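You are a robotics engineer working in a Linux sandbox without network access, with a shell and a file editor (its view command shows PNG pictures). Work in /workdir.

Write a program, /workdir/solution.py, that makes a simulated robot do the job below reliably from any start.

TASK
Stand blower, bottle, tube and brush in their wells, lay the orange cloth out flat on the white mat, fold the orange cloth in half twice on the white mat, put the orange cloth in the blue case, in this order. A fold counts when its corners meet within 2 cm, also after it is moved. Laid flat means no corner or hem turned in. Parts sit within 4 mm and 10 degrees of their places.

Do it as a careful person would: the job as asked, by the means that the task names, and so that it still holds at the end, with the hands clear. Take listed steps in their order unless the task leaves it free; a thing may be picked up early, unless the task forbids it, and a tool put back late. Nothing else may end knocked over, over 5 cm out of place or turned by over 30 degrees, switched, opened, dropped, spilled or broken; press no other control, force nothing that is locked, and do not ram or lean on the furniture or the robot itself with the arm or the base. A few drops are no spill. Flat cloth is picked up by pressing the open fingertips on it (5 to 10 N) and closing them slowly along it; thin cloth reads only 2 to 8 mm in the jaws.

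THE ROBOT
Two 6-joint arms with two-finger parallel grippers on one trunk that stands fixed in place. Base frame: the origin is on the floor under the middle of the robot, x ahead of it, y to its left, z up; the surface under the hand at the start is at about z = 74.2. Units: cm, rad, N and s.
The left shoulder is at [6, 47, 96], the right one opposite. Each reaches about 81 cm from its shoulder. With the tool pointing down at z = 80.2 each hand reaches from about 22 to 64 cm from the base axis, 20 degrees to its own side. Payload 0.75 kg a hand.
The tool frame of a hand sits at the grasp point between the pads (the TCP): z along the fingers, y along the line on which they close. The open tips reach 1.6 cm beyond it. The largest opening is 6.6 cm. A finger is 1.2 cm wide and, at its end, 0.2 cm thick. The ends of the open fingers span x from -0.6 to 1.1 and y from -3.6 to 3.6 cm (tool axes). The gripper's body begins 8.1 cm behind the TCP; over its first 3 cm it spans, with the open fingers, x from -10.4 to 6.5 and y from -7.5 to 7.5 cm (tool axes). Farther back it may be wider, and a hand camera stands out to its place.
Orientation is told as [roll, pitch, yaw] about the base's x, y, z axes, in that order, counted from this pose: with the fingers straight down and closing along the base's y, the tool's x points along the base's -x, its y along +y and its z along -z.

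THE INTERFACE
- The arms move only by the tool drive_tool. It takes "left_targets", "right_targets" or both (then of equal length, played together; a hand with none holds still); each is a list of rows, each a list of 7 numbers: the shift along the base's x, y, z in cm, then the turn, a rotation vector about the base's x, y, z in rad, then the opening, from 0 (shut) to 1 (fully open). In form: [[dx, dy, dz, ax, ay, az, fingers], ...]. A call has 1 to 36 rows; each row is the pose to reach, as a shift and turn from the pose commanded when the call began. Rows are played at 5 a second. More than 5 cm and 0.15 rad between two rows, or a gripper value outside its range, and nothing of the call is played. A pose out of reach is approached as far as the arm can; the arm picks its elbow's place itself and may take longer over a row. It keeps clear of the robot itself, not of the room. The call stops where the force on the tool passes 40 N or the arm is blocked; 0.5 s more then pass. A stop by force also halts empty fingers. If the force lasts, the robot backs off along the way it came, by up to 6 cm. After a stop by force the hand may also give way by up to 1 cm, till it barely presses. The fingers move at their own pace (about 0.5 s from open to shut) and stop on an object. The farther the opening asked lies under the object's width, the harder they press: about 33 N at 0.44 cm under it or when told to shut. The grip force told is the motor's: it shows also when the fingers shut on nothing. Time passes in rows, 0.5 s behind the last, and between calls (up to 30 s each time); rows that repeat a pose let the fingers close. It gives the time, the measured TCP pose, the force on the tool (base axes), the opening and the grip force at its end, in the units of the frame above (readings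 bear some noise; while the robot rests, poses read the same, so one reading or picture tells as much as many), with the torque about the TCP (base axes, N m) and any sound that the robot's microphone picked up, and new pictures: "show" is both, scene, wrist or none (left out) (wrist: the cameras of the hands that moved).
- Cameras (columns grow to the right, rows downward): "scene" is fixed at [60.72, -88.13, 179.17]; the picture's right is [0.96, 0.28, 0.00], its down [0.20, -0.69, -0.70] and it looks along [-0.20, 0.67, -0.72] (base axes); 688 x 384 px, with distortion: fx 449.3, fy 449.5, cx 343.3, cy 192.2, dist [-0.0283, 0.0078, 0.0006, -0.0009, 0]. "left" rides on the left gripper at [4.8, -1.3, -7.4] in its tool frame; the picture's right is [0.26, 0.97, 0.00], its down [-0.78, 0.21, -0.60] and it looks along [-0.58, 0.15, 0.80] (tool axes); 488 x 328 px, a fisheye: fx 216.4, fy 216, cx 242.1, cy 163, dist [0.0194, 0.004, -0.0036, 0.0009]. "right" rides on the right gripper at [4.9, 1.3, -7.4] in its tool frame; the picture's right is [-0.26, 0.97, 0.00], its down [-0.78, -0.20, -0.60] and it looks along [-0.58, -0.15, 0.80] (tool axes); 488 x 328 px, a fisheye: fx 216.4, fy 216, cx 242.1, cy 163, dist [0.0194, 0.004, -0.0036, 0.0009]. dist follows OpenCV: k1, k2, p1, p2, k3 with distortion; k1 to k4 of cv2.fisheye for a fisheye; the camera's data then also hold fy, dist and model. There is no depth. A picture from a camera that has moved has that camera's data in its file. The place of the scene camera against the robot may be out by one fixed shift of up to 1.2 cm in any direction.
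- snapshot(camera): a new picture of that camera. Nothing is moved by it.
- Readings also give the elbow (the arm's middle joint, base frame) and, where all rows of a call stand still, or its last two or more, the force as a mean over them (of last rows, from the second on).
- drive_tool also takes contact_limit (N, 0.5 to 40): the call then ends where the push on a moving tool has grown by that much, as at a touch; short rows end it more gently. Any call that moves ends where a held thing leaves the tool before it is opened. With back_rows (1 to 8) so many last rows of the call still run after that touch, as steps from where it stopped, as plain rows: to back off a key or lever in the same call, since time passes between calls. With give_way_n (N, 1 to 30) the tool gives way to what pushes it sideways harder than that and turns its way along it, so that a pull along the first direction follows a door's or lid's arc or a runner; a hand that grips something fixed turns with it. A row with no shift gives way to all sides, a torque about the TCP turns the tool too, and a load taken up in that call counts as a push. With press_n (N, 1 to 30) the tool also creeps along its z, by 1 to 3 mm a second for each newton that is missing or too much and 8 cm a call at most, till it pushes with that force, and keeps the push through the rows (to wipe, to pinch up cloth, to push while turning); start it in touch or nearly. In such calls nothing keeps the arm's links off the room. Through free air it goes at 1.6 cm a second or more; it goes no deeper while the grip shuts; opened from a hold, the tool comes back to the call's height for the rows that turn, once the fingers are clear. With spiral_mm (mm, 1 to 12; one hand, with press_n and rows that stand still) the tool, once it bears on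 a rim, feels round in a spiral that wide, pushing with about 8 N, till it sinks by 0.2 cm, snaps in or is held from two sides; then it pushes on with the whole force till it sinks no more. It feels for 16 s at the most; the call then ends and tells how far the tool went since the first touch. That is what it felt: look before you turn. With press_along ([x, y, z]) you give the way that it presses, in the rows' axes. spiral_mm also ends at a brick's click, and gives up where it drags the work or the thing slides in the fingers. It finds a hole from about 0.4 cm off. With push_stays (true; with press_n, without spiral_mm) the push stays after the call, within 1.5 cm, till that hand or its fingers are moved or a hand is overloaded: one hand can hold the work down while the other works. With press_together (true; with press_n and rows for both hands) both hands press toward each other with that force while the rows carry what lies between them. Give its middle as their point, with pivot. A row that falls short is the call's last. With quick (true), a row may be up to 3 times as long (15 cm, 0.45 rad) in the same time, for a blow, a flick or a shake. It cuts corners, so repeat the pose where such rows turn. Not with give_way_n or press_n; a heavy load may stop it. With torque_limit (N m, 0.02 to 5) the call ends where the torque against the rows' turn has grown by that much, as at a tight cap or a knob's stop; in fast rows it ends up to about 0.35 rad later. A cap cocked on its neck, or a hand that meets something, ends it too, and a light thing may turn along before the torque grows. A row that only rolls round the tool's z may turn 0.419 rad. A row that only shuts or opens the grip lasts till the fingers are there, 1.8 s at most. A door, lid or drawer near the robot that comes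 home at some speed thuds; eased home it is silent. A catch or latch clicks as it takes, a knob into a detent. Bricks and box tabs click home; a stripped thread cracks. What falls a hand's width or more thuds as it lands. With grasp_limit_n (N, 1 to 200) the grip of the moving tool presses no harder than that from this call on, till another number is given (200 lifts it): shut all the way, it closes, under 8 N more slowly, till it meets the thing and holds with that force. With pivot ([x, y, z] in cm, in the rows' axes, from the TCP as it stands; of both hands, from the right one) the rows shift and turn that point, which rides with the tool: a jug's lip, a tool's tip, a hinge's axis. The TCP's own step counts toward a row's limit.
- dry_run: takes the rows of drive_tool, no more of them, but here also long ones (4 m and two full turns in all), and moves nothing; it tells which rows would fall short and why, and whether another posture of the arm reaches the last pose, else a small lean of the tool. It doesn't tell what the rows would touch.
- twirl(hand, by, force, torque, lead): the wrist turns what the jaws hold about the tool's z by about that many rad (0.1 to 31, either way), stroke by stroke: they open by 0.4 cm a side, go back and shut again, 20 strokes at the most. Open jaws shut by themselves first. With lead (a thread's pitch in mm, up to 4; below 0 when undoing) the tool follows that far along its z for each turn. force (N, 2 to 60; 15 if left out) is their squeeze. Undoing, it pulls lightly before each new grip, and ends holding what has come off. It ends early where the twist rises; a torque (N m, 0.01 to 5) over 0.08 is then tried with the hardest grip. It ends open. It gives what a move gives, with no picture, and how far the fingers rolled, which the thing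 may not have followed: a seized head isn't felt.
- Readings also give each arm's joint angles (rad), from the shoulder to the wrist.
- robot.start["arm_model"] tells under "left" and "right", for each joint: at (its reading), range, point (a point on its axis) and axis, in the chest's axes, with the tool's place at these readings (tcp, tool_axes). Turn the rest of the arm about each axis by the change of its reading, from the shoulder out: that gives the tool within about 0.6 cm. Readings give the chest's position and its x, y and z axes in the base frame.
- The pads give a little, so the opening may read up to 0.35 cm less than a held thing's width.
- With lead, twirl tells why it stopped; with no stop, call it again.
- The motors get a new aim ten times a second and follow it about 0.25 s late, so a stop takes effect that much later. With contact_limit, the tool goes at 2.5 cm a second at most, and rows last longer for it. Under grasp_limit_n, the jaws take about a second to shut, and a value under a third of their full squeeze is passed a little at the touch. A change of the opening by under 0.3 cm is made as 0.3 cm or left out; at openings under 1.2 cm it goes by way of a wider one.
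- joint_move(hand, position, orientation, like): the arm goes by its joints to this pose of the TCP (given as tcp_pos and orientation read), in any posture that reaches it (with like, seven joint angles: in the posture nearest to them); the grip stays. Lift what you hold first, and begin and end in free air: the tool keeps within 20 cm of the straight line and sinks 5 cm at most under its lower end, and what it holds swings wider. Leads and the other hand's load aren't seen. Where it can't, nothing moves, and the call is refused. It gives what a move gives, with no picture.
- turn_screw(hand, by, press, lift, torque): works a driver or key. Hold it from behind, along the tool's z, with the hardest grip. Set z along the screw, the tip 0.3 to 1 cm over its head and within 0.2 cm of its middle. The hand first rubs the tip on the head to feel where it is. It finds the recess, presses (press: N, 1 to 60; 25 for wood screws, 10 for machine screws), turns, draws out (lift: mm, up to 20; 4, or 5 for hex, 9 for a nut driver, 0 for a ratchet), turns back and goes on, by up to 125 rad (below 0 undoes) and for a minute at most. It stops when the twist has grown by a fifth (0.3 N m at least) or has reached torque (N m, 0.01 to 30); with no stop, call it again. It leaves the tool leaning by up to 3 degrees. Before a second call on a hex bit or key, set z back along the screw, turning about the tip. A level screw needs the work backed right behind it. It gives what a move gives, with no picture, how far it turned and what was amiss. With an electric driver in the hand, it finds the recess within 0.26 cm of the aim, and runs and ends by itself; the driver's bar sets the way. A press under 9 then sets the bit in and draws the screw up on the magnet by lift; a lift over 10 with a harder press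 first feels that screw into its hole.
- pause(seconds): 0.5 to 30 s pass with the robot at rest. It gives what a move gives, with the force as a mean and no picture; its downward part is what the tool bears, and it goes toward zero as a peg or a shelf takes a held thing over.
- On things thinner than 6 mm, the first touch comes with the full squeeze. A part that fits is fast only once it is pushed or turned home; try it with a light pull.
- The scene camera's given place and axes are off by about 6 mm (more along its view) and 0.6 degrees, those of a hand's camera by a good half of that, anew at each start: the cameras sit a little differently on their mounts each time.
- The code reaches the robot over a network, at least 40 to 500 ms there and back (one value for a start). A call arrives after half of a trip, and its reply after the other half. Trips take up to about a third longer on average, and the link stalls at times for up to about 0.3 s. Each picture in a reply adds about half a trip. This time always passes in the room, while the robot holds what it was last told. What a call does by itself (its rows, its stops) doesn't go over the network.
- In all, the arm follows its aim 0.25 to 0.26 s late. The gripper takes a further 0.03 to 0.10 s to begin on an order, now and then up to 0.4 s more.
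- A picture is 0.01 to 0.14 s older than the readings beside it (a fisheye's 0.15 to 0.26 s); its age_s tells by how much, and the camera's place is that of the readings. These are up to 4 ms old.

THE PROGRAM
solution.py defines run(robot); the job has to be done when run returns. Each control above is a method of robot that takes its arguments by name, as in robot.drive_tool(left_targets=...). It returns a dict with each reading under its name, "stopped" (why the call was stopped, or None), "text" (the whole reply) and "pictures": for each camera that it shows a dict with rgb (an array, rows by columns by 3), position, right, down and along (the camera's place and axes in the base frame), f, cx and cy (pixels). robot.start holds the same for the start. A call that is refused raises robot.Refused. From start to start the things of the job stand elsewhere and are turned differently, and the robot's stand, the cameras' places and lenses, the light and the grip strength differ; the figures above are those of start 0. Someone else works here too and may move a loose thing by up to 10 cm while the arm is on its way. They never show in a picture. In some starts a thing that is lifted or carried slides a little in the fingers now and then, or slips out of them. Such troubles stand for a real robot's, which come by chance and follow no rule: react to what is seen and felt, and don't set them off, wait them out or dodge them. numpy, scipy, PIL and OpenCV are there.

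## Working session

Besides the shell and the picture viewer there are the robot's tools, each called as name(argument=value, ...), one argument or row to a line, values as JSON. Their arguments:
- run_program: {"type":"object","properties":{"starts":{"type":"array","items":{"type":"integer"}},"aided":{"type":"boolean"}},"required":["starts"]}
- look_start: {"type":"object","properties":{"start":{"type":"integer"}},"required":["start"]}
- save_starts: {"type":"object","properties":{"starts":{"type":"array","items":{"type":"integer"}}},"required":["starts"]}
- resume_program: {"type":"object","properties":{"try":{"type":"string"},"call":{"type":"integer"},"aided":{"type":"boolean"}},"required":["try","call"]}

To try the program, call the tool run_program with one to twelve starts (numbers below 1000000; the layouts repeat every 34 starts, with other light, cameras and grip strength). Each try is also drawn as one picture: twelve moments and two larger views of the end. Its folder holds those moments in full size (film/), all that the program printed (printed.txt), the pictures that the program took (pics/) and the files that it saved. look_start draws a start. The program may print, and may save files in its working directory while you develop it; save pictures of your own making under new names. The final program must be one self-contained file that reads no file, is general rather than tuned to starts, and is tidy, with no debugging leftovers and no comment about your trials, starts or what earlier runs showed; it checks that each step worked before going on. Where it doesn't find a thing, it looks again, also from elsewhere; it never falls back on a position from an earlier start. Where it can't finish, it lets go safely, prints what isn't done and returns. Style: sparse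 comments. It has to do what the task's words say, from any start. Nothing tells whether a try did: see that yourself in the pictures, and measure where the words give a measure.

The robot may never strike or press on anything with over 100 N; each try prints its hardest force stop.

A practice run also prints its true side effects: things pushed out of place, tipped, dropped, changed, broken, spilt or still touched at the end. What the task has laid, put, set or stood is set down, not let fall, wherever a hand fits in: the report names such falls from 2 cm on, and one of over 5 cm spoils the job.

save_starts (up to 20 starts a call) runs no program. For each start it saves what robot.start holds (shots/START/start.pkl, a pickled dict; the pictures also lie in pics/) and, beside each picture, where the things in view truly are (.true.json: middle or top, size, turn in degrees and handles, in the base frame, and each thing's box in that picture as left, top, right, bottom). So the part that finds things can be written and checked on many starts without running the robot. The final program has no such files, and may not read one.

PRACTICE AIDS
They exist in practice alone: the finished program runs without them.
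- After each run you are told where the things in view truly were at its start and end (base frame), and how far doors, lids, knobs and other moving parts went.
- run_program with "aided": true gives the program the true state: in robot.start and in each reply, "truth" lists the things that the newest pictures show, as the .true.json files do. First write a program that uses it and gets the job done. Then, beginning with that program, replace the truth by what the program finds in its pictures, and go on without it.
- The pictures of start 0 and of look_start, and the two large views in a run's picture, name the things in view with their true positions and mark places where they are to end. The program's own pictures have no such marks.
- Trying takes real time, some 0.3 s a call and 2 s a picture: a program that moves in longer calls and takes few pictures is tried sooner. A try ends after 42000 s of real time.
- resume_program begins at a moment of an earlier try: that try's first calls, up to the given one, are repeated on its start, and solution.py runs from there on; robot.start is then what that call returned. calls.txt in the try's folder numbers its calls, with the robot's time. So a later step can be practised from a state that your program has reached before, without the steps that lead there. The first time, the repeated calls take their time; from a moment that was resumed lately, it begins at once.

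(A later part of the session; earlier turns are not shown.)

```bash
cd /workdir && for d in runs/284_*; do echo $d; grep -h "FOLDED\|STOWED\|RISE.*\].*\].*\].*\]\|middle\|LOST" $d/log.txt | sed 's/ R (.*//' | cut -c1-170; done
```

```text
runs/284_start200
LOST the tube is not where it was 268.2
LOST the tube is not where it was 279.5
  middle 13.5 13.0
  middle 13.0 13.3
  FOLDED   0:(10.0 6.0 0.9) 1:(8.6 6.0 2.0) 2:(9.3 6.3 0.1) 3:(8.9 6.5 0.3) max 2.0 [3.48, 3.54]
RISE [9.84 5.5 ] 2.07 true [-0.14 -0.3   0.9 ] [-1.64 -0.5   2.  ] [-0.94 -0.1   0.1 ] [-1.34  0.1   0.3 ]
RISE [9.62 5.67] 1.45 true [-0.12 -0.17  0.5 ] [-1.12 -0.57  1.5 ] [-1.12 -0.17  0.1 ] [-1.42  0.03  0.3 ]
  middle 14.2 13.1
  middle 13.5 13.0
  middle 13.7 13.3
  middle 13.2 13.3
  FOLDED   0:(8.7 6.3 0.4) 1:(8.9 6.0 0.3) 2:(8.6 6.4 1.4) 3:(9.6 6.4 0.4) max 1.4 [3.51, 3.48]
RISE [9.5  5.37] 1.41 true [-0.8   0.13  0.4 ] [-0.7  -0.27  0.3 ] [-1.    0.23  1.4 ] [0.1  0.23 0.4 ]
RISE [9.37 5.83] 1.08 true [-0.77 -0.13  0.3 ] [-0.67 -0.53  0.2 ] [-0.97  0.17  1.2 ] [ 0.03 -0.03  0.2 ]
  STOWED   0:(-12.0 -26.1 0.6) 1:(-11.8 -26.1 0.5) 2:(-12.3 -26.1 1.5) 3:(-12.1 -25.5 0.7) max 1.1 [0.0, 3.05]
runs/284_start201
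  middle 14.1 12.8
  middle 13.8 13.5
  FOLDED   0:(4.9 11.2 0.1) 1:(4.7 11.6 0.3) 2:(6.4 11.1 0.1) 3:(5.8 10.6 0.4) max 1.8 [3.46, 3.49]
RISE [6.32 9.97] 0.0 true [-1.42 -0.17  0.1 ] [-1.62  0.23  0.3 ] [-0.02 -0.17  0.1 ] [-0.52 -0.67  0.4 ]
  STOWED   0:(-10.6 -29.5 0.3) 1:(-10.7 -29.3 0.5) 2:(-9.7 -28.4 0.3) 3:(-9.5 -28.8 0.5) max 1.4 [0.0, 3.04]
runs/284_start202
  middle 13.4 13.7
  middle 14.0 13.1
  FOLDED   0:(7.9 7.6 2.0) 1:(6.5 6.5 0.1) 2:(8.0 8.3 0.2) 3:(7.8 8.5 0.3) max 2.6 [3.51, 3.51]
RISE [8.   5.26] 1.83 true [-0.2  -0.86  2.  ] [-1.5  -1.96  0.1 ] [-0.2   0.04  0.2 ] [-0.4   0.14  0.3 ]
RISE [7.93 5.33] 1.14 true [-0.23 -0.43  1.4 ] [-1.63 -1.83  0.1 ] [-0.23 -0.03  0.2 ] [-0.43  0.27  0.4 ]
LOST Lost('the cloth did not come between the fingers') 
LOST Lost('the cloth has slipped') 
LOST OutOfReach('the left hand cannot reach [40. -6. 77.]') quick") else 1)
LOST OutOfReach('the left hand cannot reach [40. -6. 77.]') quick") else 1)
  middle 13.9 13.2
  middle 13.3 13.7
  FOLDED   0:(6.0 7.0 1.2) 1:(6.0 6.7 0.1) 2:(6.7 7.0 0.4) 3:(5.8 7.6 0.5) max 1.1 [3.54, 3.45]
RISE [6.46 5.25] 0.74 true [-0.36 -0.55  1.3 ] [-0.26 -0.65  0.1 ] [ 0.34 -0.35  0.4 ] [-0.56  0.15  0.5 ]
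  STOWED   0:(-11.9 -26.2 1.6) 1:(-11.5 -26.3 0.3) 2:(-11.5 -25.6 0.7) 3:(-12.2 -26.1 0.7) max 1.4 [0.0, 3.0]
runs/284_start203
  middle 13.2 13.7
  middle 13.6 13.5
  FOLDED   0:(3.6 11.4 0.1) 1:(3.1 12.2 0.3) 2:(3.3 11.5 1.1) 3:(1.6 9.6 0.1) max 3.0 [3.46, 3.54]
RISE [ 2.98 11.04] 0.6 true [ 0.22 -0.54  0.1 ] [-0.28  0.26  0.3 ] [ 0.02 -0.54  1.1 ] [-1.68 -2.44  0.1 ]
  STOWED   0:(-11.7 -25.8 0.4) 1:(-12.6 -26.1 0.6) 2:(-12.0 -25.9 1.3) 3:(-11.8 -26.6 0.3) max 1.2 [0.0, 2.99]
runs/284_start204
  middle 13.3 13.2
  middle 12.8 13.3
  FOLDED   0:(6.4 7.2 0.1) 1:(5.5 7.8 0.2) 2:(8.1 7.9 0.1) 3:(6.6 7.7 1.4) max 2.6 [3.51, 3.5]
LOST Lost('the cloth is not where it was') 
  middle 13.8 13.1
  middle 13.1 12.9
  FOLDED   0:(9.0 6.4 0.3) 1:(8.3 7.6 0.2) 2:(8.4 6.5 0.6) 3:(8.6 6.3 0.1) max 1.4 [3.46, 3.46]
RISE [8.28 6.  ] 0.69 true [ 0.42 -1.    0.3 ] [-0.28  0.2   0.2 ] [-0.08 -0.9   0.6 ] [ 0.02 -1.1   0.1 ]
  STOWED   0:(-11.2 -25.4 0.5) 1:(-12.6 -25.8 0.6) 2:(-12.0 -25.7 0.8) 3:(-11.3 -25.8 0.3) max 1.5 [0.0, 2.96]
runs/284_start205
  middle 13.1 13.3
  middle 13.8 13.1
  FOLDED   0:(12.5 12.1 0.8) 1:(12.4 12.6 0.1) 2:(12.6 12.7 0.3) 3:(12.4 12.5 0.7) max 0.9 [3.48, 3.46]
RISE [12.64 10.69] 0.37 true [-0.24 -0.49  0.9 ] [-0.34 -0.09  0.1 ] [-0.24  0.11  0.3 ] [-0.34 -0.09  0.7 ]
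  STOWED   0:(-11.8 -26.0 1.1) 1:(-12.1 -26.3 0.3) 2:(-12.2 -26.1 0.5) 3:(-12.0 -26.0 0.7) max 0.9 [0.0, 2.96]
runs/284_start206
LOST Lost('the cloth did not come between the fingers') 
  middle 13.1 13.1
  middle 13.2 13.0
  FOLDED   0:(2.8 10.6 0.1) 1:(2.1 11.0 0.1) 2:(5.6 11.5 0.1) 3:(4.2 11.3 0.3) max 3.5 [3.45, 3.52]
  middle 13.0 13.2
  middle 13.0 11.4
  FOLDED   0:(3.3 10.4 0.2) 1:(2.4 10.9 0.4) 2:(4.1 11.5 1.0) 3:(2.7 11.2 0.9) max 1.9 [3.48, 3.52]
LOST Lost('the cloth did not come between the fingers') 
  middle 13.4 13.8
  middle 13.2 13.1
  FOLDED   0:(3.1 12.2 0.7) 1:(2.2 12.0 0.1) 2:(2.4 12.1 0.2) 3:(3.1 12.0 0.1) max 1.1 [3.45, 3.52]
  middle 13.7 13.7
  middle 14.3 13.1
  FOLDED   0:(2.6 10.5 0.2) 1:(1.2 9.0 0.1) 2:(2.8 11.4 1.5) 3:(3.3 11.5 0.1) max 3.3 [3.52, 3.45]
RISE [ 3.4  10.34] 2.06 true [-0.9  -1.04  0.3 ] [-2.2  -2.54  0.1 ] [-0.7  -0.14  1.5 ] [-0.2   0.06  0.2 ]
RISE [ 2.5  11.27] 1.79 true [-0.7  -1.07  0.2 ] [-2.   -2.67  0.1 ] [-0.5  -0.17  1.3 ] [-0.1  -0.07  0.1 ]
LOST Lost('the cloth did not come between the fingers') 
runs/284_start207
  middle 13.2 13.0
  middle 13.3 13.0
  FOLDED   0:(8.6 6.1 1.7) 1:(8.3 6.1 0.1) 2:(8.4 6.4 0.6) 3:(9.4 5.8 1.5) max 1.8 [3.53, 3.47]
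RISE [9.4  4.98] 1.2 true [-1.   -0.08  1.6 ] [-1.3  -0.08  0.1 ] [-1.2   0.12  0.6 ] [-0.2  -0.48  1.5 ]
RISE [9.16 4.92] 0.34 true [-0.76 -0.12  0.9 ] [-1.16 -0.12  0.1 ] [-1.06  0.18  0.6 ] [ 0.04 -0.22  0.9 ]
  STOWED   0:(-12.8 -26.5 1.3) 1:(-12.8 -27.2 0.3) 2:(-13.0 -27.0 0.8) 3:(-12.7 -26.1 1.2) max 1.4 [0.0, 2.97]
runs/284_start208
LOST the blower is not where it was 103.2
  middle 13.6 13.3
  middle 12.7 13.2
  middle 13.2 13.4
  middle 12.4 14.1
  middle 13.7 13.8
  middle 13.9 12.9
  FOLDED   0:(6.7 8.8 0.5) 1:(8.8 8.3 0.1) 2:(7.8 8.2 1.0) 3:(6.8 8.3 0.1) max 2.2 [3.51, 3.48]
RISE [8.88 5.04] 0.0 true [-2.08  0.26  0.5 ] [ 0.12 -0.24  0.1 ] [-0.88 -0.34  1.  ] [-1.88 -0.24  0.2 ]
LOST Lost('a layer has stayed on the mat') 
LOST OutOfReach('the left hand cannot reach [39. -6. 77.]') quick") else 1)
LOST OutOfReach('the left hand cannot reach [39. -7. 77.]') quick") else 1)
LOST Lost('the cloth has slipped') 
  middle 13.4 13.2
  middle 13.5 13.8
  FOLDED   0:(7.1 7.5 1.6) 1:(7.5 7.8 0.1) 2:(8.0 7.8 0.6) 3:(7.5 7.3 1.0) max 1.6 [3.54, 3.46]
RISE [8.57 4.43] 0.0 true [-0.77 -0.23  1.6 ] [-0.37  0.17  0.1 ] [0.13 0.17 0.6 ] [-0.37 -0.33  0.9 ]
  STOWED   0:(-10.9 -27.5 1.8) 1:(-11.7 -27.5 0.3) 2:(-11.6 -27.0 0.9) 3:(-11.1 -27.3 1.0) max 1.7 [0.0, 3.02]
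runs/284_start209
  middle 14.0 13.8
  middle 13.7 13.1
  FOLDED   0:(4.7 10.9 0.4) 1:(4.8 10.6 0.1) 2:(5.3 10.5 0.8) 3:(6.2 10.3 0.7) max 1.6 [3.48, 3.48]
RISE [5.86 9.7 ] 0.88 true [-1.46  0.1   0.4 ] [-1.26 -0.2   0.2 ] [-0.76 -0.3   0.8 ] [ 0.14 -0.4   0.7 ]
RISE [5.57 9.92] 0.79 true [-1.57  0.08  0.4 ] [-1.47 -0.22  0.1 ] [-0.87 -0.22  0.7 ] [ 0.13 -0.42  0.4 ]
  STOWED   0:(-12.3 -26.2 0.7) 1:(-12.1 -26.2 0.5) 2:(-11.9 -25.7 1.2) 3:(-11.4 -25.2 1.1) max 1.4 [0.0, 3.0]
runs/284_start210
LOST Lost('the cloth did not come between the fingers') 
  middle 13.5 13.9
  middle 13.4 11.3
  FOLDED   0:(5.0 12.1 0.3) 1:(6.0 11.6 0.2) 2:(6.2 10.8 0.7) 3:(-0.4 -1.7 0.3) max 14.8 [3.46, 3.46]
LOST Lost('the cloth did not come between the fingers') 
runs/284_start211
  middle 13.1 12.9
  middle 13.3 13.0
  FOLDED   0:(5.5 10.4 0.7) 1:(5.6 10.7 0.1) 2:(5.6 11.0 0.3) 3:(6.6 9.4 0.6) max 1.9 [3.5, 3.5]
RISE [ 6.01 10.11] 0.77 true [-0.61 -0.31  0.7 ] [-0.51 -0.01  0.1 ] [-0.61  0.29  0.3 ] [ 0.49 -1.41  0.6 ]
  STOWED   0:(-12.2 -26.3 1.0) 1:(-12.4 -26.2 0.3) 2:(-12.6 -26.1 0.5) 3:(-11.1 -25.6 1.0) max 1.7 [0.0, 3.0]
```

```bash
cd /workdir && cat > z4.py <<'E'
import sys,glob,re
import numpy as np
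def P(l): return np.array([[float(x) for x in m.split()] for m in re.findall(r'\d:\(([^)]*)\)',l)])
for d in sorted(sum([glob.glob(f'runs/{a}*') for a in sys.argv[1:]],[])):
    L=open(d+'/log.txt').read().split('\n')
    for i,l in enumerate(L):
        if l.startswith('STEP first_fold'):
            j=max(k for k in range(i) if L[k].startswith('   shape'))
            rs=[(re.search(r'\] ([\d.]+) true',x)[1],x.split('true')[1].strip(' []').split()[-1:] ) for x in L[j:i] if x.startswith('RISE')]
            print(d[5:],L[j].strip()[8:],'|',' '.join('%s/%s'%(a,''.join(b)) for a,b in rs))
            s=''; idx=None
            for x in L[i+1:]:
                if re.match('STEP (spread|unfold|stow|first|smooth)',x): break
                t=x.split()[:1]
                if t and t[0] in('laid','HALF','shoved','back','FOLDED'):
                    p=P(x)
                    if len(p)<4: continue
                    if idx is None:
                        o=np.argsort(-p[:,0]); far=sorted(o[:2],key=lambda k:p[k,2]); nr=sorted(o[2:],key=lambda k:p[k,2]); idx=1
                        f=[y for y in L[j:i] if y.startswith('   true')][0]
                        q=np.array([[float(v) for v in m.split()] for m in re.findall(r'\[([^\[\]]*)\]',f)]) if '[' in f else P(f)
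                        if len(q)>=4:
                            q=q[:4]; fl=np.argmax(q[:,0]+q[:,1]); nl=np.argmax(-q[:,0]+q[:,1]); far=[fl,nl]
                    e=p[far[0]]-p[far[1]]; s+=' %s(%.1f %.1f z%.1f/%.1f)'%(t[0],e[0],e[1],p[far[0],2],p[far[1],2])
                    if t[0]=='FOLDED': break
            print('      ',s)
E
python3 z4.py 284; grep -h "shape 2\|shape 1" runs/284_start20[04689]/log.txt runs/284_start210/log.txt -A3 | grep -B3 "STEP spread" | grep shape
```

```text
284_start200 [28.98 28.89 29.24 29.02] [0.51 0.46 0.85 0.24] 0.47 CALL [556] | 
   shape 1 [29.24 14.14 30.04 13.  ] [-0.59  0.1   0.57  0.82] 0.37 CALL [849]
   shape 2 [14.99 13.52 16.89 15.09] [0.45 1.57 0.62 0.65] 0.61 CALL [483]
   shape 2 [14.45 14.58 17.05 15.32] [0.66 1.72 0.82 0.95] 0.73 CALL [471]
   shape 2 [15.27 14.43 15.67 14.76] [0.43 1.93 0.11 0.49] 0.66 CALL [650]
   shape 2 [14.98 14.47 14.99 14.72] [0.34 1.66 0.61 0.36] 0.78 CALL [1020]
   shape 1 [29.06 14.15 30.11 13.04] [0.96 0.32 0.38 0.95] 0.78 CALL [466]
   shape 1 [29.37 13.5  30.36 14.37] [ 1.37 -0.07  0.44  1.28] 0.69 CALL [586]
   shape 2 [15.04 15.08 15.38 11.68] [0.45 0.97 1.13 0.34] 0.51 CALL [913]
   shape 2 [13.98 16.21 14.83 14.36] [0.24 1.01 0.35 0.49] 0.35 CALL [649]Traceback (most recent call last):
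  File "/workdir/z4.py", line 21, in <module>
    q=np.array([[float(v) for v in m.split()] for m in re.findall(r'\[([^\[\]]*)\]',f)]) if '[' in f else P(f)
      ~~~~~~~~^^^^^^^^^^^^^^^^^^^^^^^^^^^^^^^^^^^^^^^^^^^^^^^^^^^^^^^^^^^^^^^^^^^^^^^^^^
ValueError: setting an array element with a sequence. The requested array has an inhomogeneous shape after 1 dimensions. The detected shape was (3,) + inhomogeneous part.
```

```bash
cd /workdir && grep -m2 "^   true" runs/284_start200/log.txt; grep -m2 "^SEEN 1[0-9]" runs/284_start200/log.txt; grep -n -A45 "STEP first_fold" runs/284_start203/log.txt | cut -c1-190 | head -70
```

```text
   true mid [30.07 44.27] 0:(-4.7 -0.5 -0.1) 1:(0.1 -7.8 -0.1) 2:(-3.7 -3.9 6.2) 3:(8.2 12.1 0.0) pairs [ 8.74  8.33 20.88 18.03  7.23 21.49] [] top 80.6
   true mid [37.09 12.1 ] 0:(11.3 6.9 0.8) 1:(-13.9 14.2 2.1) 2:(-0.1 -1.4 0.1) 3:(2.7 -19.7 0.1) pairs [26.27 20.92 18.51 27.96 14.12 37.8 ] [] top 77.7
SEEN 10 750.9 area 835 True (0.98, 75.6) 0:0.80*0 1:0.07 2:0.02 3:0.41 4:0.71*3
SEEN 11 823.9 area 832 True (0.97, 75.4) 0:0.80*0 1:0.78*1 2:0.62*2 3:0.66*3
324:STEP first_fold
325-  down [ 0.   -0.16  0.15 74.28  7.4 ] [ 0.19  0.14 -0.2  74.41  8.7 ]
326-  closing None [(0.26, 14.7), (0.23, 15.8)]
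327-  pinched mid [46.98  1.63] 0:(-12.4 15.8 0.1) 1:(-13.6 -13.6 0.3) 2:(12.9 -15.8 0.2) 3:(13.1 13.6 1.2) pairs [29.33 26.59 29.32 25.62 40.34 38.12] [(0.26, 15.1), (0.23, 15.9)] top 76.1
328-  middle 13.2 13.7
329-  middle 13.6 13.5
330-  hung     0:(6.0 24.9 4.6) 1:(-23.1 27.2 5.2) 2:(-23.9 26.0 3.9) 3:(4.0 22.5 4.8) max 29.9 [0.23, 0.23] R (-21.1 24.5 17.6) L (2.9 24.4 17.6) top 93.4 [56.7, -24.5]
331-  laid     0:(6.2 8.4 0.2) 1:(-23.3 8.8 0.2) 2:(-24.3 8.3 -0.2) 3:(3.8 6.5 0.1) max 30.5 [0.23, 0.23] R (-21.2 -3.5 1.2) L (2.7 -3.3 1.5) top 77.6 [56.7, -24.5]
332-SEEN 15 956.1 area 413 True (0.51, 75.7) 0:0.82 1:0.86 2:0.76*0 3:0.66*2
333-   shape 1 [29.07 13.91 30.43 13.86] [ 0.01 -0.22  0.75  0.56] 0.19 CALL [602]
334-   true mid [39.73  9.16] 0:(15.5 0.4 0.2) 1:(-13.8 0.8 0.3) 2:(-14.9 0.3 -0.2) 3:(13.2 -1.6 0.1) pairs [29.3   1.31 28.17  3.05 30.4  27.11] [] top 75.7
335-STEP crease
336-  down [-0.03  0.22 -0.32 74.5  12.9 ]
337-  down [ 0.15  0.21 -0.39 74.43 11.9 ]
338-  down [ 0.17  0.08 -0.39 74.45 11.6 ]
339-  down [ 0.31  0.34 -0.52 74.83  9.4 ]
340-  HALF     0:(6.0 8.5 0.3) 1:(-23.2 9.0 0.3) 2:(-24.2 8.4 -0.1) 3:(3.8 6.7 0.1) max 30.2 [6.6, 4.03] R (1.4 -4.6 5.0) L (-18.3 37.0 26.5) top 75.3 [56.7, -24.5]
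341-  creased 4
342-SEEN 16 991.7 area 420 True (0.49, 75.3) 0:0.91 1:0.74 2:0.87*0 3:0.57*2
343-   shape 1 [29.38 14.2  30.05 13.98] [0.18 0.05 0.5  0.38] 0.16 CALL [624]
344-   true mid [39.73  9.23] 0:(15.4 0.3 0.3) 1:(-13.8 0.8 0.3) 2:(-14.8 0.2 -0.1) 3:(13.2 -1.5 0.1) pairs [29.2   1.23 28.05  2.85 30.2  27.1 ] [] top 75.3
345-STEP slide
346-  down [ 0.   -0.49 -0.18 74.76  7.1 ]
347-  on       0:(6.0 8.4 0.4) 1:(-23.0 9.1 0.3) 2:(-24.1 8.5 -0.1) 3:(3.9 6.6 0.1) max 30.1 [0.0, 6.55] R (-18.4 -39.1 26.3) L (-1.1 0.5 0.6) top 75.3 [56.7, -24.5]
348-  shoved   0:(14.5 7.1 0.3) 1:(-14.5 8.2 0.4) 2:(-15.7 7.7 0.1) 3:(12.3 5.4 0.1) max 30.2 [0.0, 6.55] R (-18.4 -39.1 26.3) L (7.4 -0.6 0.5) top 75.4 [56.7, -24.5]
349-  ends [ 0.07 -0.85] [-6.5  4.2  5.5]
350-SEEN 17 1012.9 area 417 True (0.5, 75.5) 0:0.91 1:0.87 2:0.78*0 3:0.74*2
351-   shape 1 [29.74 13.71 30.16 14.07] [ 0.46 -0.05  0.42  0.46] 0.18 CALL [635]
352-   true mid [48.2   8.36] 0:(15.3 0.2 0.4) 1:(-13.7 0.9 0.4) 2:(-14.8 0.4 0.1) 3:(13.1 -1.6 0.1) pairs [29.01  1.24 27.97  2.86 30.1  26.92] [] top 75.5
353-STEP second_fold
354-  down [ 0.01  0.16 -3.48 74.78 12.2 ]
355-  closing None [(0.26, 7.0)]
356-  pinched mid [48.    7.93] 0:(15.3 0.3 0.4) 1:(-13.8 0.8 0.4) 2:(-14.7 0.2 0.1) 3:(13.1 -1.3 0.1) pairs [29.1   1.07 27.85  2.8  30.   26.98] [(0.26, 7.2)] top 75.9
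357-  pinched  0:(14.2 7.2 0.4) 1:(-14.9 7.6 0.4) 2:(-15.8 7.1 0.1) 3:(12.0 5.5 0.1) max 30.0 [6.6, 0.26] R (-13.6 -4.0 0.6) L (-13.9 9.5 16.2) top 75.9 [56.7, -24.5]
358-NEAR arms 0.33 second_fold take_end go move
359-  mid      0:(14.2 7.2 0.4) 1:(-14.7 7.6 1.1) 2:(-15.7 7.1 1.2) 3:(12.0 5.5 0.1) max 29.9 [5.59, 0.26] R (-13.7 -3.8 2.3) L (-11.9 1.8 2.3) top 77.6 [56.7, -24.5]
360-  shut     0:(14.1 7.2 0.4) 1:(-14.1 7.6 2.8) 2:(-15.0 7.1 2.7) 3:(12.0 5.5 0.1) max 29.2 [0.26, 0.26] R (-13.7 -3.8 2.3) L (-13.5 5.1 1.0) top 77.6 [56.7, -24.5]
361-  along 11.03
362-NEAR arms 0.04 body pack_cloth second_fold move
363-  span 8.9
364-  back     0:(3.5 11.5 0.4) 1:(-21.1 10.2 3.7) 2:(-21.4 9.5 4.7) 3:(1.6 9.6 0.1) max 25.3 [0.23, 0.26] R (-21.6 -1.7 3.2) L (-21.8 7.3 2.7) top 78.9 [56.7, -24.5]
365-  HELD [ 1.04 -0.1  -2.81  2.07  0.44 -2.33] apart 1.26 0.23
366-  top_     0:(3.5 11.5 0.4) 1:(-8.4 10.1 8.7) 2:(-8.9 9.4 9.7) 3:(1.6 9.6 0.1) max 15.6 [0.23, 0.26] R (-8.9 -1.8 7.7) L (-8.8 7.1 7.9) top 84.1 [56.7, -24.5]
367-  seen [ 3.72 11.26] [ 5.26 -2.5 ]
368-  down_    0:(3.6 11.3 0.1) 1:(1.0 11.9 2.7) 2:(0.5 11.2 3.7) 3:(1.6 9.6 0.1) max 4.8 [0.23, 0.26] R (2.1 0.3 1.8) L (0.6 9.0 1.9) top 78.2 [56.7, -24.5]
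369-  FOLDED   0:(3.6 11.4 0.1) 1:(3.1 12.2 0.3) 2:(3.3 11.5 1.1) 3:(1.6 9.6 0.1) max 3.0 [3.46, 3.54] R (6.4 0.6 8.1) L (5.3 9.5 7.8) top 76.3 [56.7, -24.5]
```

```bash
cd /workdir && sed -i "s/^                        q=np.array.*/                        q=P(f)/" z4.py && python3 z4.py 284 | paste - - | sed 's/CALL \[[0-9]*\]//; s/ HALF([^)]*)//; s/ shoved([^)]*)//; s/284_start//'
```

```text
200 [28.98 28.89 29.24 29.02] [0.51 0.46 0.85 0.24] 0.47  | 	        laid(0.5 -0.8 z0.2/0.5) back(0.3 -0.2 z0.3/0.6) FOLDED(0.4 -0.2 z0.1/0.3)
200 [29.07 28.5  29.01 29.  ] [0.47 0.01 0.61 0.03] 0.23  | 0.54/0.8 0.04/0.1 0.1/0.4 0.0/0.1	        laid(-0.6 -0.8 z0.3/0.5)
200 [29.07 29.12 29.47 28.91] [0.12 0.79 0.91 0.31] 0.33  | 0.51/0.8 0.0/0.1 0.08/0.3 0.0/0.1	        laid(0.0 -1.0 z0.3/0.3) back(0.2 -0.5 z0.4/0.5) FOLDED(0.2 -0.3 z0.3/0.4)
201 [29.25 28.8  28.93 28.2 ] [0.42 0.29 0.45 0.05] 0.32  | 0.0/0.1 0.29/0.3 0.27/0.6 0.0/0.5	        laid(0.4 -0.8 z0.1/0.6) back(0.4 -0.5 z0.1/0.6) FOLDED(0.2 -0.4 z0.1/0.3)
202 [28.96 28.19 28.89 29.27] [ 0.7  -0.02  0.18  0.14] 0.12  | 0.47/0.7 0.2/0.4 0.46/0.7 0.0/0.1	        laid(-1.9 -1.9 z0.1/0.1) back(-1.4 -1.9 z0.1/0.1) FOLDED(-1.5 -1.8 z0.1/0.2)
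202 [28.36 28.36 29.12 29.  ] [ 0.35 -0.04  0.4   0.25] 0.19  | 0.46/0.7 0.0/0.1 0.01/0.4 0.21/0.4	        laid(-0.7 -0.6 z0.1/0.2) back(-0.7 -0.3 z0.1/0.2) FOLDED(-0.7 -0.3 z0.1/0.4)
203 [29.25 29.01 28.8  28.59] [0.16 0.54 0.48 0.23] 0.41  | 	        laid(-2.4 -1.9 z0.1/0.2) back(-1.9 -1.9 z0.1/0.4) FOLDED(-2.0 -1.8 z0.1/0.1)
204 [29.04 29.18 29.48 29.19] [0.3  0.24 0.5  0.11] 0.2  | 0.2/0.4 0.5/0.7 0.0/0.3 0.0/0.1	        laid(0.3 -0.8 z0.1/0.4) back(1.0 -0.5 z0.1/0.4) FOLDED(0.9 -0.6 z0.1/0.2)
204 [28.5  28.61 29.29 29.04] [0.36 0.44 0.23 0.05] 0.23  | 0.07/0.1 0.0/0.1 0.0/0.1 0.15/0.4	        laid(-0.3 -1.0 z0.1/0.6) back(-0.3 -0.1 z0.2/0.7) FOLDED(-0.4 -0.1 z0.1/0.3)
205 [28.62 29.38 29.33 29.02] [0.16 0.17 0.58 0.44] 0.12  | 0.46/0.8 0.0/0.1 0.0/0.1 0.0/0.1	        laid(-0.1 -0.6 z0.1/0.3) back(-0.1 -0.2 z0.1/0.3) FOLDED(-0.2 -0.1 z0.1/0.3)
206 [28.72 29.1  28.78 28.5 ] [0.46 0.1  0.54 0.06] 0.13  | 0.01/0.1 0.13/0.1 0.07/0.1 0.16/0.1	        laid(0.5 -0.9 z0.2/0.1) back(0.7 -0.4 z0.2/0.1) FOLDED(0.7 -0.4 z0.1/0.1)
206 [28.76 28.87 29.48 29.29] [0.07 0.89 0.68 0.3 ] 0.56  | 0.0/0.1 0.04/0.1 0.14/0.1 0.0/0.1	        laid(0.9 -1.0 z0.2/0.2) back(1.0 -0.6 z0.2/0.2) FOLDED(0.9 -0.5 z0.2/0.4)
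206 [29.21 28.25 28.83 29.09] [0.41 0.55 0.69 0.38] 0.26  | 0.13/0.1 0.0/0.1 0.04/0.2 0.05/0.1	        laid(-0.1 -0.7 z0.1/0.1) back(-0.2 0.0 z0.1/0.2) FOLDED(-0.2 -0.1 z0.1/0.2)
206 [29.13 27.96 28.71 28.89] [0.46 0.7  0.81 0.59] 0.47  | 	        laid(-1.9 -1.8 z0.1/0.1) back(-1.4 -1.6 z0.1/0.4) FOLDED(-1.4 -1.5 z0.1/0.2)
207 [28.22 29.32 29.52 28.96] [0.49 0.13 0.79 0.24] 0.2  | 0.05/0.1 0.0/0.1 0.0/0.1 0.35/0.4	        laid(-0.3 -1.0 z0.1/0.5) back(-0.1 -0.3 z0.1/0.6) FOLDED(-0.1 -0.3 z0.1/0.6)
208 [28.78 28.75 29.35 29.02] [ 0.65  0.73  0.47 -0.02] 0.32  | 0.35/0.1 0.38/0.7 0.45/0.6 0.09/0.1	        laid(-1.1 -1.2 z0.1/0.2)
208 [29.34 28.33 29.16 28.57] [0.3  1.05 0.52 0.34] 0.34  | 0.5/0.1 0.02/0.3 0.51/0.6 0.0/0.1	        laid(-0.5 -1.0 z0.1/0.2)
208 [28.64 27.98 29.77 28.83] [0.66 0.04 0.4  0.46] 0.72  | 0.21/0.3 0.54/0.4 0.1/0.2 0.18/0.3	        laid(0.0 -1.3 z0.3/0.4) back(0.2 -0.6 z0.3/0.5) FOLDED(0.1 -0.5 z0.1/0.5)
208 [28.66 28.17 28.97 28.32] [ 0.4   0.29 -0.18  0.4 ] 0.3  | 0.38/0.5 0.42/0.6 0.0/0.1 0.09/0.1	        laid(-0.3 -1.6 z0.1/0.1) back(-0.5 0.0 z0.1/0.3) FOLDED(-0.5 0.0 z0.1/0.6)
209 [29.46 28.98 29.1  28.82] [0.17 0.3  0.48 0.17] 0.15  | 0.07/0.1 0.0/0.1 0.34/0.3 0.05/0.4	        laid(0.3 -0.9 z0.5/0.7) back(0.3 -0.5 z0.6/0.8) FOLDED(0.1 -0.3 z0.1/0.4)
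210 [28.21 28.73 29.47 28.83] [0.46 0.29 0.61 0.38] 0.44  | 0.17/0.2 0.0/0.1 0.06/0.1 0.0/0.2	        laid(0.7 -1.2 z0.1/0.3) back(1.0 -0.4 z0.3/0.5) FOLDED(1.0 -0.5 z0.2/0.3)
211 [28.67 28.92 29.4  28.96] [0.43 0.47 0.4  0.49] 0.11  | 0.0/0.3 0.0/0.1 0.26/0.1 0.0/0.1	        laid(-0.3 -0.5 z0.1/0.5) back(0.1 -0.3 z0.1/0.6) FOLDED(0.0 -0.3 z0.1/0.3)
```

```bash
cd /workdir && cat > z5.py <<'E'
import sys,glob,re
import numpy as np
def P(l): return np.array([[float(x) for x in m.split()] for m in re.findall(r'\d:\(([^)]*)\)',l)])
def H(l): return [np.array([float(x) for x in m.split()]) for m in re.findall(r'[RL] \(([^)]*)\)',l)]
F=lambda v:'(%4.1f %4.1f %4.1f)'%tuple(v)
for d in sorted(sum([glob.glob(f'runs/{a}*') for a in sys.argv[1:]],[])):
    L=open(d+'/log.txt').read().split('\n')
    for i,l in enumerate(L):
        if l.startswith('  laid') and L[i-1].startswith('  hung') or l.startswith('  laid') and L[i-2].startswith('  hung'):
            h=[x for x in L[i-2:i] if x.startswith('  hung')][0]
            q=P([y for y in L[:i] if y.startswith('   true')][-1]); p=P(l); g=P(h); R,Lh=H(h)
            if len(q)<4 or len(p)<4 or len(g)<4: continue
            fl,nl,fr,nr=[np.argmax(q[:,:2]@w) for w in ((1,1),(-1,1),(1,-1),(-1,-1))]
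            print(d[14:],'FL',fl,'z%.1f'%q[fl,2],'hung',F(g[fl]-Lh+(0,0,17.5)),F(g[nl]-Lh+(0,0,17.5)),'laid',F(p[fl]-p[nl]),'T' if (p[fl]-p[nl])[:2].sum()<-3 else ' ','| FR z%.1f'%q[fr,2],'hung',F(g[fr]-R+(0,0,17.5)),F(g[nr]-R+(0,0,17.5)),'laid',F(p[fr]-p[nr]),'T' if (p[fr]-p[nr])[:2]@(-1,1)<-3 else ' ')
E
python3 z5.py 267 284
```

```text
128 FL 0 z0.9 hung ( 1.6 -0.7  4.5) ( 2.2  0.2  4.3) laid (-0.1 -1.1 -0.4)   | FR z1.3 hung (-1.7 -1.3  5.2) (-2.8  2.8  5.3) laid ( 0.0 -1.1 -0.7)  
128 FL 1 z1.1 hung ( 1.4 -2.1  4.6) ( 1.9 -0.1  4.3) laid ( 0.2 -0.9 -0.5)   | FR z0.9 hung (-3.1 -0.9  4.8) (-1.9  2.0  5.8) laid (-1.0 -0.3 -1.0)  
132 FL 0 z1.2 hung ( 2.8 -0.2  4.6) ( 2.1  2.5  4.4) laid ( 0.4 -1.1 -0.6)   | FR z0.4 hung (-1.4  1.0  4.4) (-1.7  5.5  5.9) laid ( 0.4 -0.7 -0.2)  
133 FL 2 z0.1 hung ( 3.1 -0.2  4.4) ( 1.5 -0.2  4.7) laid ( 0.9 -1.6  0.0)   | FR z0.5 hung (-1.8 -0.2  4.3) (-2.3  2.4  5.5) laid ( 0.0 -0.3 -0.1)  
133 FL 1 z2.0 hung ( 0.5 -2.0  5.1) ( 2.7  0.3  4.4) laid (-2.0 -2.0 -0.4) T | FR z0.7 hung (-2.6  1.4  4.5) (-2.2  2.0  5.6) laid (-0.4 -0.1 -1.0)  
134 FL 3 z1.4 hung ( 2.4 -1.3  4.8) ( 2.9  1.1  4.2) laid (-0.1 -1.5  0.0)   | FR z0.1 hung (-2.2  1.2  4.1) (-2.3  1.8  5.3) laid ( 0.0 -0.4 -0.4)  
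135 FL 1 z0.4 hung ( 2.3 -0.2  4.3) ( 2.7  0.3  4.4) laid (-0.4 -0.4 -0.2)   | FR z0.2 hung (-2.3  0.6  4.0) (-1.0  3.8  5.7) laid (-1.2 -0.1 -1.4)  
136 FL 1 z1.1 hung ( 1.9 -0.7  4.8) ( 2.6  0.0  5.7) laid (-0.3 -0.1 -0.5)   | FR z0.1 hung (-2.4  1.7  4.1) (-2.0  2.1  5.8) laid (-0.7  0.3 -0.2)  
137 FL 1 z2.0 hung ( 1.3 -1.5  4.7) ( 2.7  1.2  4.1) laid (-1.8 -1.7 -0.1) T | FR z0.9 hung (-2.8  1.1  4.5) (-2.1  2.3  5.6) laid (-0.9 -0.8  0.0)  
138 FL 3 z0.1 hung ( 2.0 -0.8  4.4) ( 1.8 -0.7  4.6) laid ( 0.2 -0.2 -0.1)   | FR z0.7 hung (-2.8 -1.1  4.5) (-2.4  0.5  6.0) laid (-1.0  0.3 -0.4)  
139 FL 2 z0.5 hung ( 3.7  0.7  4.6) ( 2.3  0.9  4.6) laid ( 1.0 -0.7 -0.3)   | FR z0.1 hung (-1.6  0.5  4.4) (-2.5  4.2  5.7) laid ( 1.0 -0.6 -0.5)  
139 FL 0 z0.1 hung ( 2.6 -1.7  4.3) ( 1.4  0.7  5.2) laid ( 1.5 -0.3 -0.7)   | FR z0.5 hung (-1.8 -1.0  4.5) (-3.1  1.5  5.5) laid ( 0.5 -0.5 -0.2)  
147 FL 2 z1.0 hung ( 2.7  0.7  4.6) ( 1.7  4.2  8.4) laid (-0.3  2.9 -1.2)   | FR z0.6 hung (-2.0  0.0  4.4) (-1.7  2.2  5.3) laid (-1.0 -0.5 -0.2)  
147 FL 1 z1.2 hung ( 1.1 -0.8  5.1) ( 2.6  1.5  4.2) laid (-2.3 -2.3 -0.1) T | FR z0.1 hung (-2.7  0.9  4.6) (-1.4  2.5  5.6) laid (-1.6 -1.2 -1.1)  
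154 FL 0 z0.1 hung ( 2.9 -0.8  4.3) ( 2.0  2.2  4.3) laid ( 0.7 -1.0 -0.1)   | FR z0.3 hung (-2.0  0.5  4.5) (-2.7  2.0  5.1) laid ( 0.4 -1.4 -0.3)  
200 FL 2 z0.7 hung ( 2.4 -0.5  4.5) ( 2.3  1.4  4.6) laid ( 0.5 -0.8 -0.3)   | FR z0.8 hung (-1.6  0.7  4.4) (-2.1  2.7  5.3) laid (-0.2 -0.5 -0.2)  
200 FL 1 z0.1 hung ( 1.5 -1.6  4.5) ( 2.7 -0.4  4.0) laid (-0.6 -0.8 -0.2)   | FR z0.8 hung (-3.1  1.3  4.7) (-2.1  2.4  5.4) laid (-1.1 -0.5 -0.4)  
200 FL 1 z0.1 hung ( 1.8 -0.9  4.5) ( 2.2  1.3  4.3) laid ( 0.0 -1.0  0.0)   | FR z0.8 hung (-2.4  0.6  4.4) (-2.4  2.6  5.8) laid ( 0.0  0.1 -0.8)  
201 FL 0 z0.3 hung ( 2.4 -0.5  4.1) ( 2.2  1.9  4.5) laid ( 0.4 -0.8 -0.5)   | FR z0.1 hung (-1.8  1.6  4.4) (-2.8  3.6  5.6) laid ( 0.0 -0.4 -0.4)  
202 FL 1 z0.4 hung ( 1.3 -1.3  4.3) ( 2.3  0.4  4.0) laid (-1.9 -1.9  0.0) T | FR z0.7 hung (-2.4 -0.4  4.2) (-2.0  2.1  5.5) laid (-0.8 -0.3 -0.9)  
202 FL 1 z0.1 hung ( 2.4 -0.3  4.3) ( 2.9  1.8  4.5) laid (-0.7 -0.6 -0.1)   | FR z0.7 hung (-2.6  1.8  4.2) (-2.2  2.7  5.5) laid (-0.6 -0.4 -0.7)  
203 FL 3 z1.3 hung ( 1.1 -1.9  4.7) ( 3.1  0.5  4.5) laid (-2.4 -1.9 -0.1) T | FR z0.2 hung (-2.8  1.5  3.8) (-2.0  2.7  5.1) laid (-1.0 -0.5 -0.4)  
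204 FL 0 z0.7 hung ( 2.1 -0.9  4.3) ( 1.7  1.1  4.1) laid ( 0.3 -0.8 -0.3)   | FR z0.4 hung (-2.2 -0.5  4.4) (-2.5  3.6  5.4) laid (-0.4 -0.6 -0.3)  
204 FL 3 z0.1 hung ( 1.9 -1.2  4.2) ( 2.5  0.8  4.1) laid (-0.3 -1.0 -0.5)   | FR z0.1 hung (-2.6  0.4  4.6) (-1.8  0.8  4.9) laid (-1.1 -1.0 -0.1)  
205 FL 1 z0.1 hung ( 1.6 -0.9  4.2) ( 2.0  0.9  4.1) laid (-0.1 -0.6 -0.2)   | FR z0.8 hung (-2.4 -0.5  4.3) (-2.1  1.7  5.4) laid (-0.8 -0.2  0.0)  
206 FL 0 z0.1 hung ( 3.0 -0.7  4.6) ( 2.8  0.2  4.5) laid ( 0.5 -0.9  0.1)   | FR z0.1 hung (-2.1  0.5  4.4) (-2.4  3.1  5.4) laid ( 0.2 -0.4 -0.1)  
206 FL 0 z0.1 hung ( 2.4  0.0  4.3) ( 1.4  0.5  4.1) laid ( 0.9 -1.0  0.0)   | FR z0.1 hung (-1.9 -1.0  5.1) (-2.6 -0.6  6.1) laid ( 0.8  0.2  0.0)  
206 FL 1 z0.1 hung ( 2.6 -1.6  4.6) ( 2.8  0.6  4.5) laid (-0.1 -0.7  0.0)   | FR z0.1 hung (-2.3  1.2  4.2) (-1.5  1.3  5.1) laid (-0.8 -0.5 -0.3)  
206 FL 1 z1.1 hung ( 2.0 -2.1  4.9) ( 2.8  0.5  4.8) laid (-1.9 -1.8  0.0) T | FR z0.9 hung (-2.5  1.4  4.2) (-2.2  2.4  5.5) laid (-0.5 -0.6 -0.3)  
207 FL 1 z0.1 hung ( 1.9  0.0  4.2) ( 2.3  0.9  4.3) laid (-0.3 -1.0 -0.4)   | FR z0.1 hung (-2.5 -0.2  4.1) (-2.5  0.6  6.1) laid (-0.1 -0.1 -0.1)  
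208 FL 0 z0.7 hung ( 1.2 -1.2  4.5) ( 2.5  1.1  4.4) laid (-1.1 -1.2 -0.1)   | FR z0.1 hung ( 0.7  1.7  5.8) (-2.8  1.3  4.2) laid (-0.3 -3.2  0.2)  
208 FL 0 z0.3 hung ( 1.2 -0.6  4.2) ( 1.0  0.3  4.1) laid (-0.5 -1.0 -0.1)   | FR z0.1 hung (-2.3 -0.8  6.0) (-3.3 -0.7  6.7) laid (-0.4 -2.2  0.2)  
208 FL 3 z0.4 hung ( 2.1 -0.4  4.5) ( 2.2  0.3  4.0) laid ( 0.0 -1.3 -0.1)   | FR z0.3 hung (-3.6 -0.2  4.2) (-3.2  2.7  5.8) laid (-0.6 -0.1 -0.2)  
208 FL 1 z0.6 hung ( 2.3 -1.3  4.4) ( 2.3 -1.0  4.5) laid (-0.3 -1.6  0.0)   | FR z0.5 hung (-2.7  0.5  4.4) (-2.5  1.1  5.3) laid (-0.7 -0.9 -0.3)  
209 FL 1 z0.1 hung ( 2.4  0.0  4.2) ( 2.4  1.2  4.3) laid ( 0.3 -0.9 -0.2)   | FR z0.1 hung (-2.1  2.3  4.2) (-2.6  2.6  6.0) laid ( 0.0  0.1 -0.2)  
210 FL 1 z0.1 hung ( 2.0  0.3  4.0) ( 2.0  2.0  4.0) laid ( 0.7 -1.2 -0.2)   | FR z0.2 hung (-1.9  2.9  4.6) (-2.6  3.1  7.6) laid ( 0.9  2.9  0.2)  
211 FL 1 z0.1 hung ( 2.0  0.2  4.4) ( 2.3  1.3  4.5) laid (-0.3 -0.5 -0.4)   | FR z0.3 hung (-2.4 -0.1  4.6) (-2.3  2.4  6.2) laid (-0.8 -0.2 -0.2)  
```

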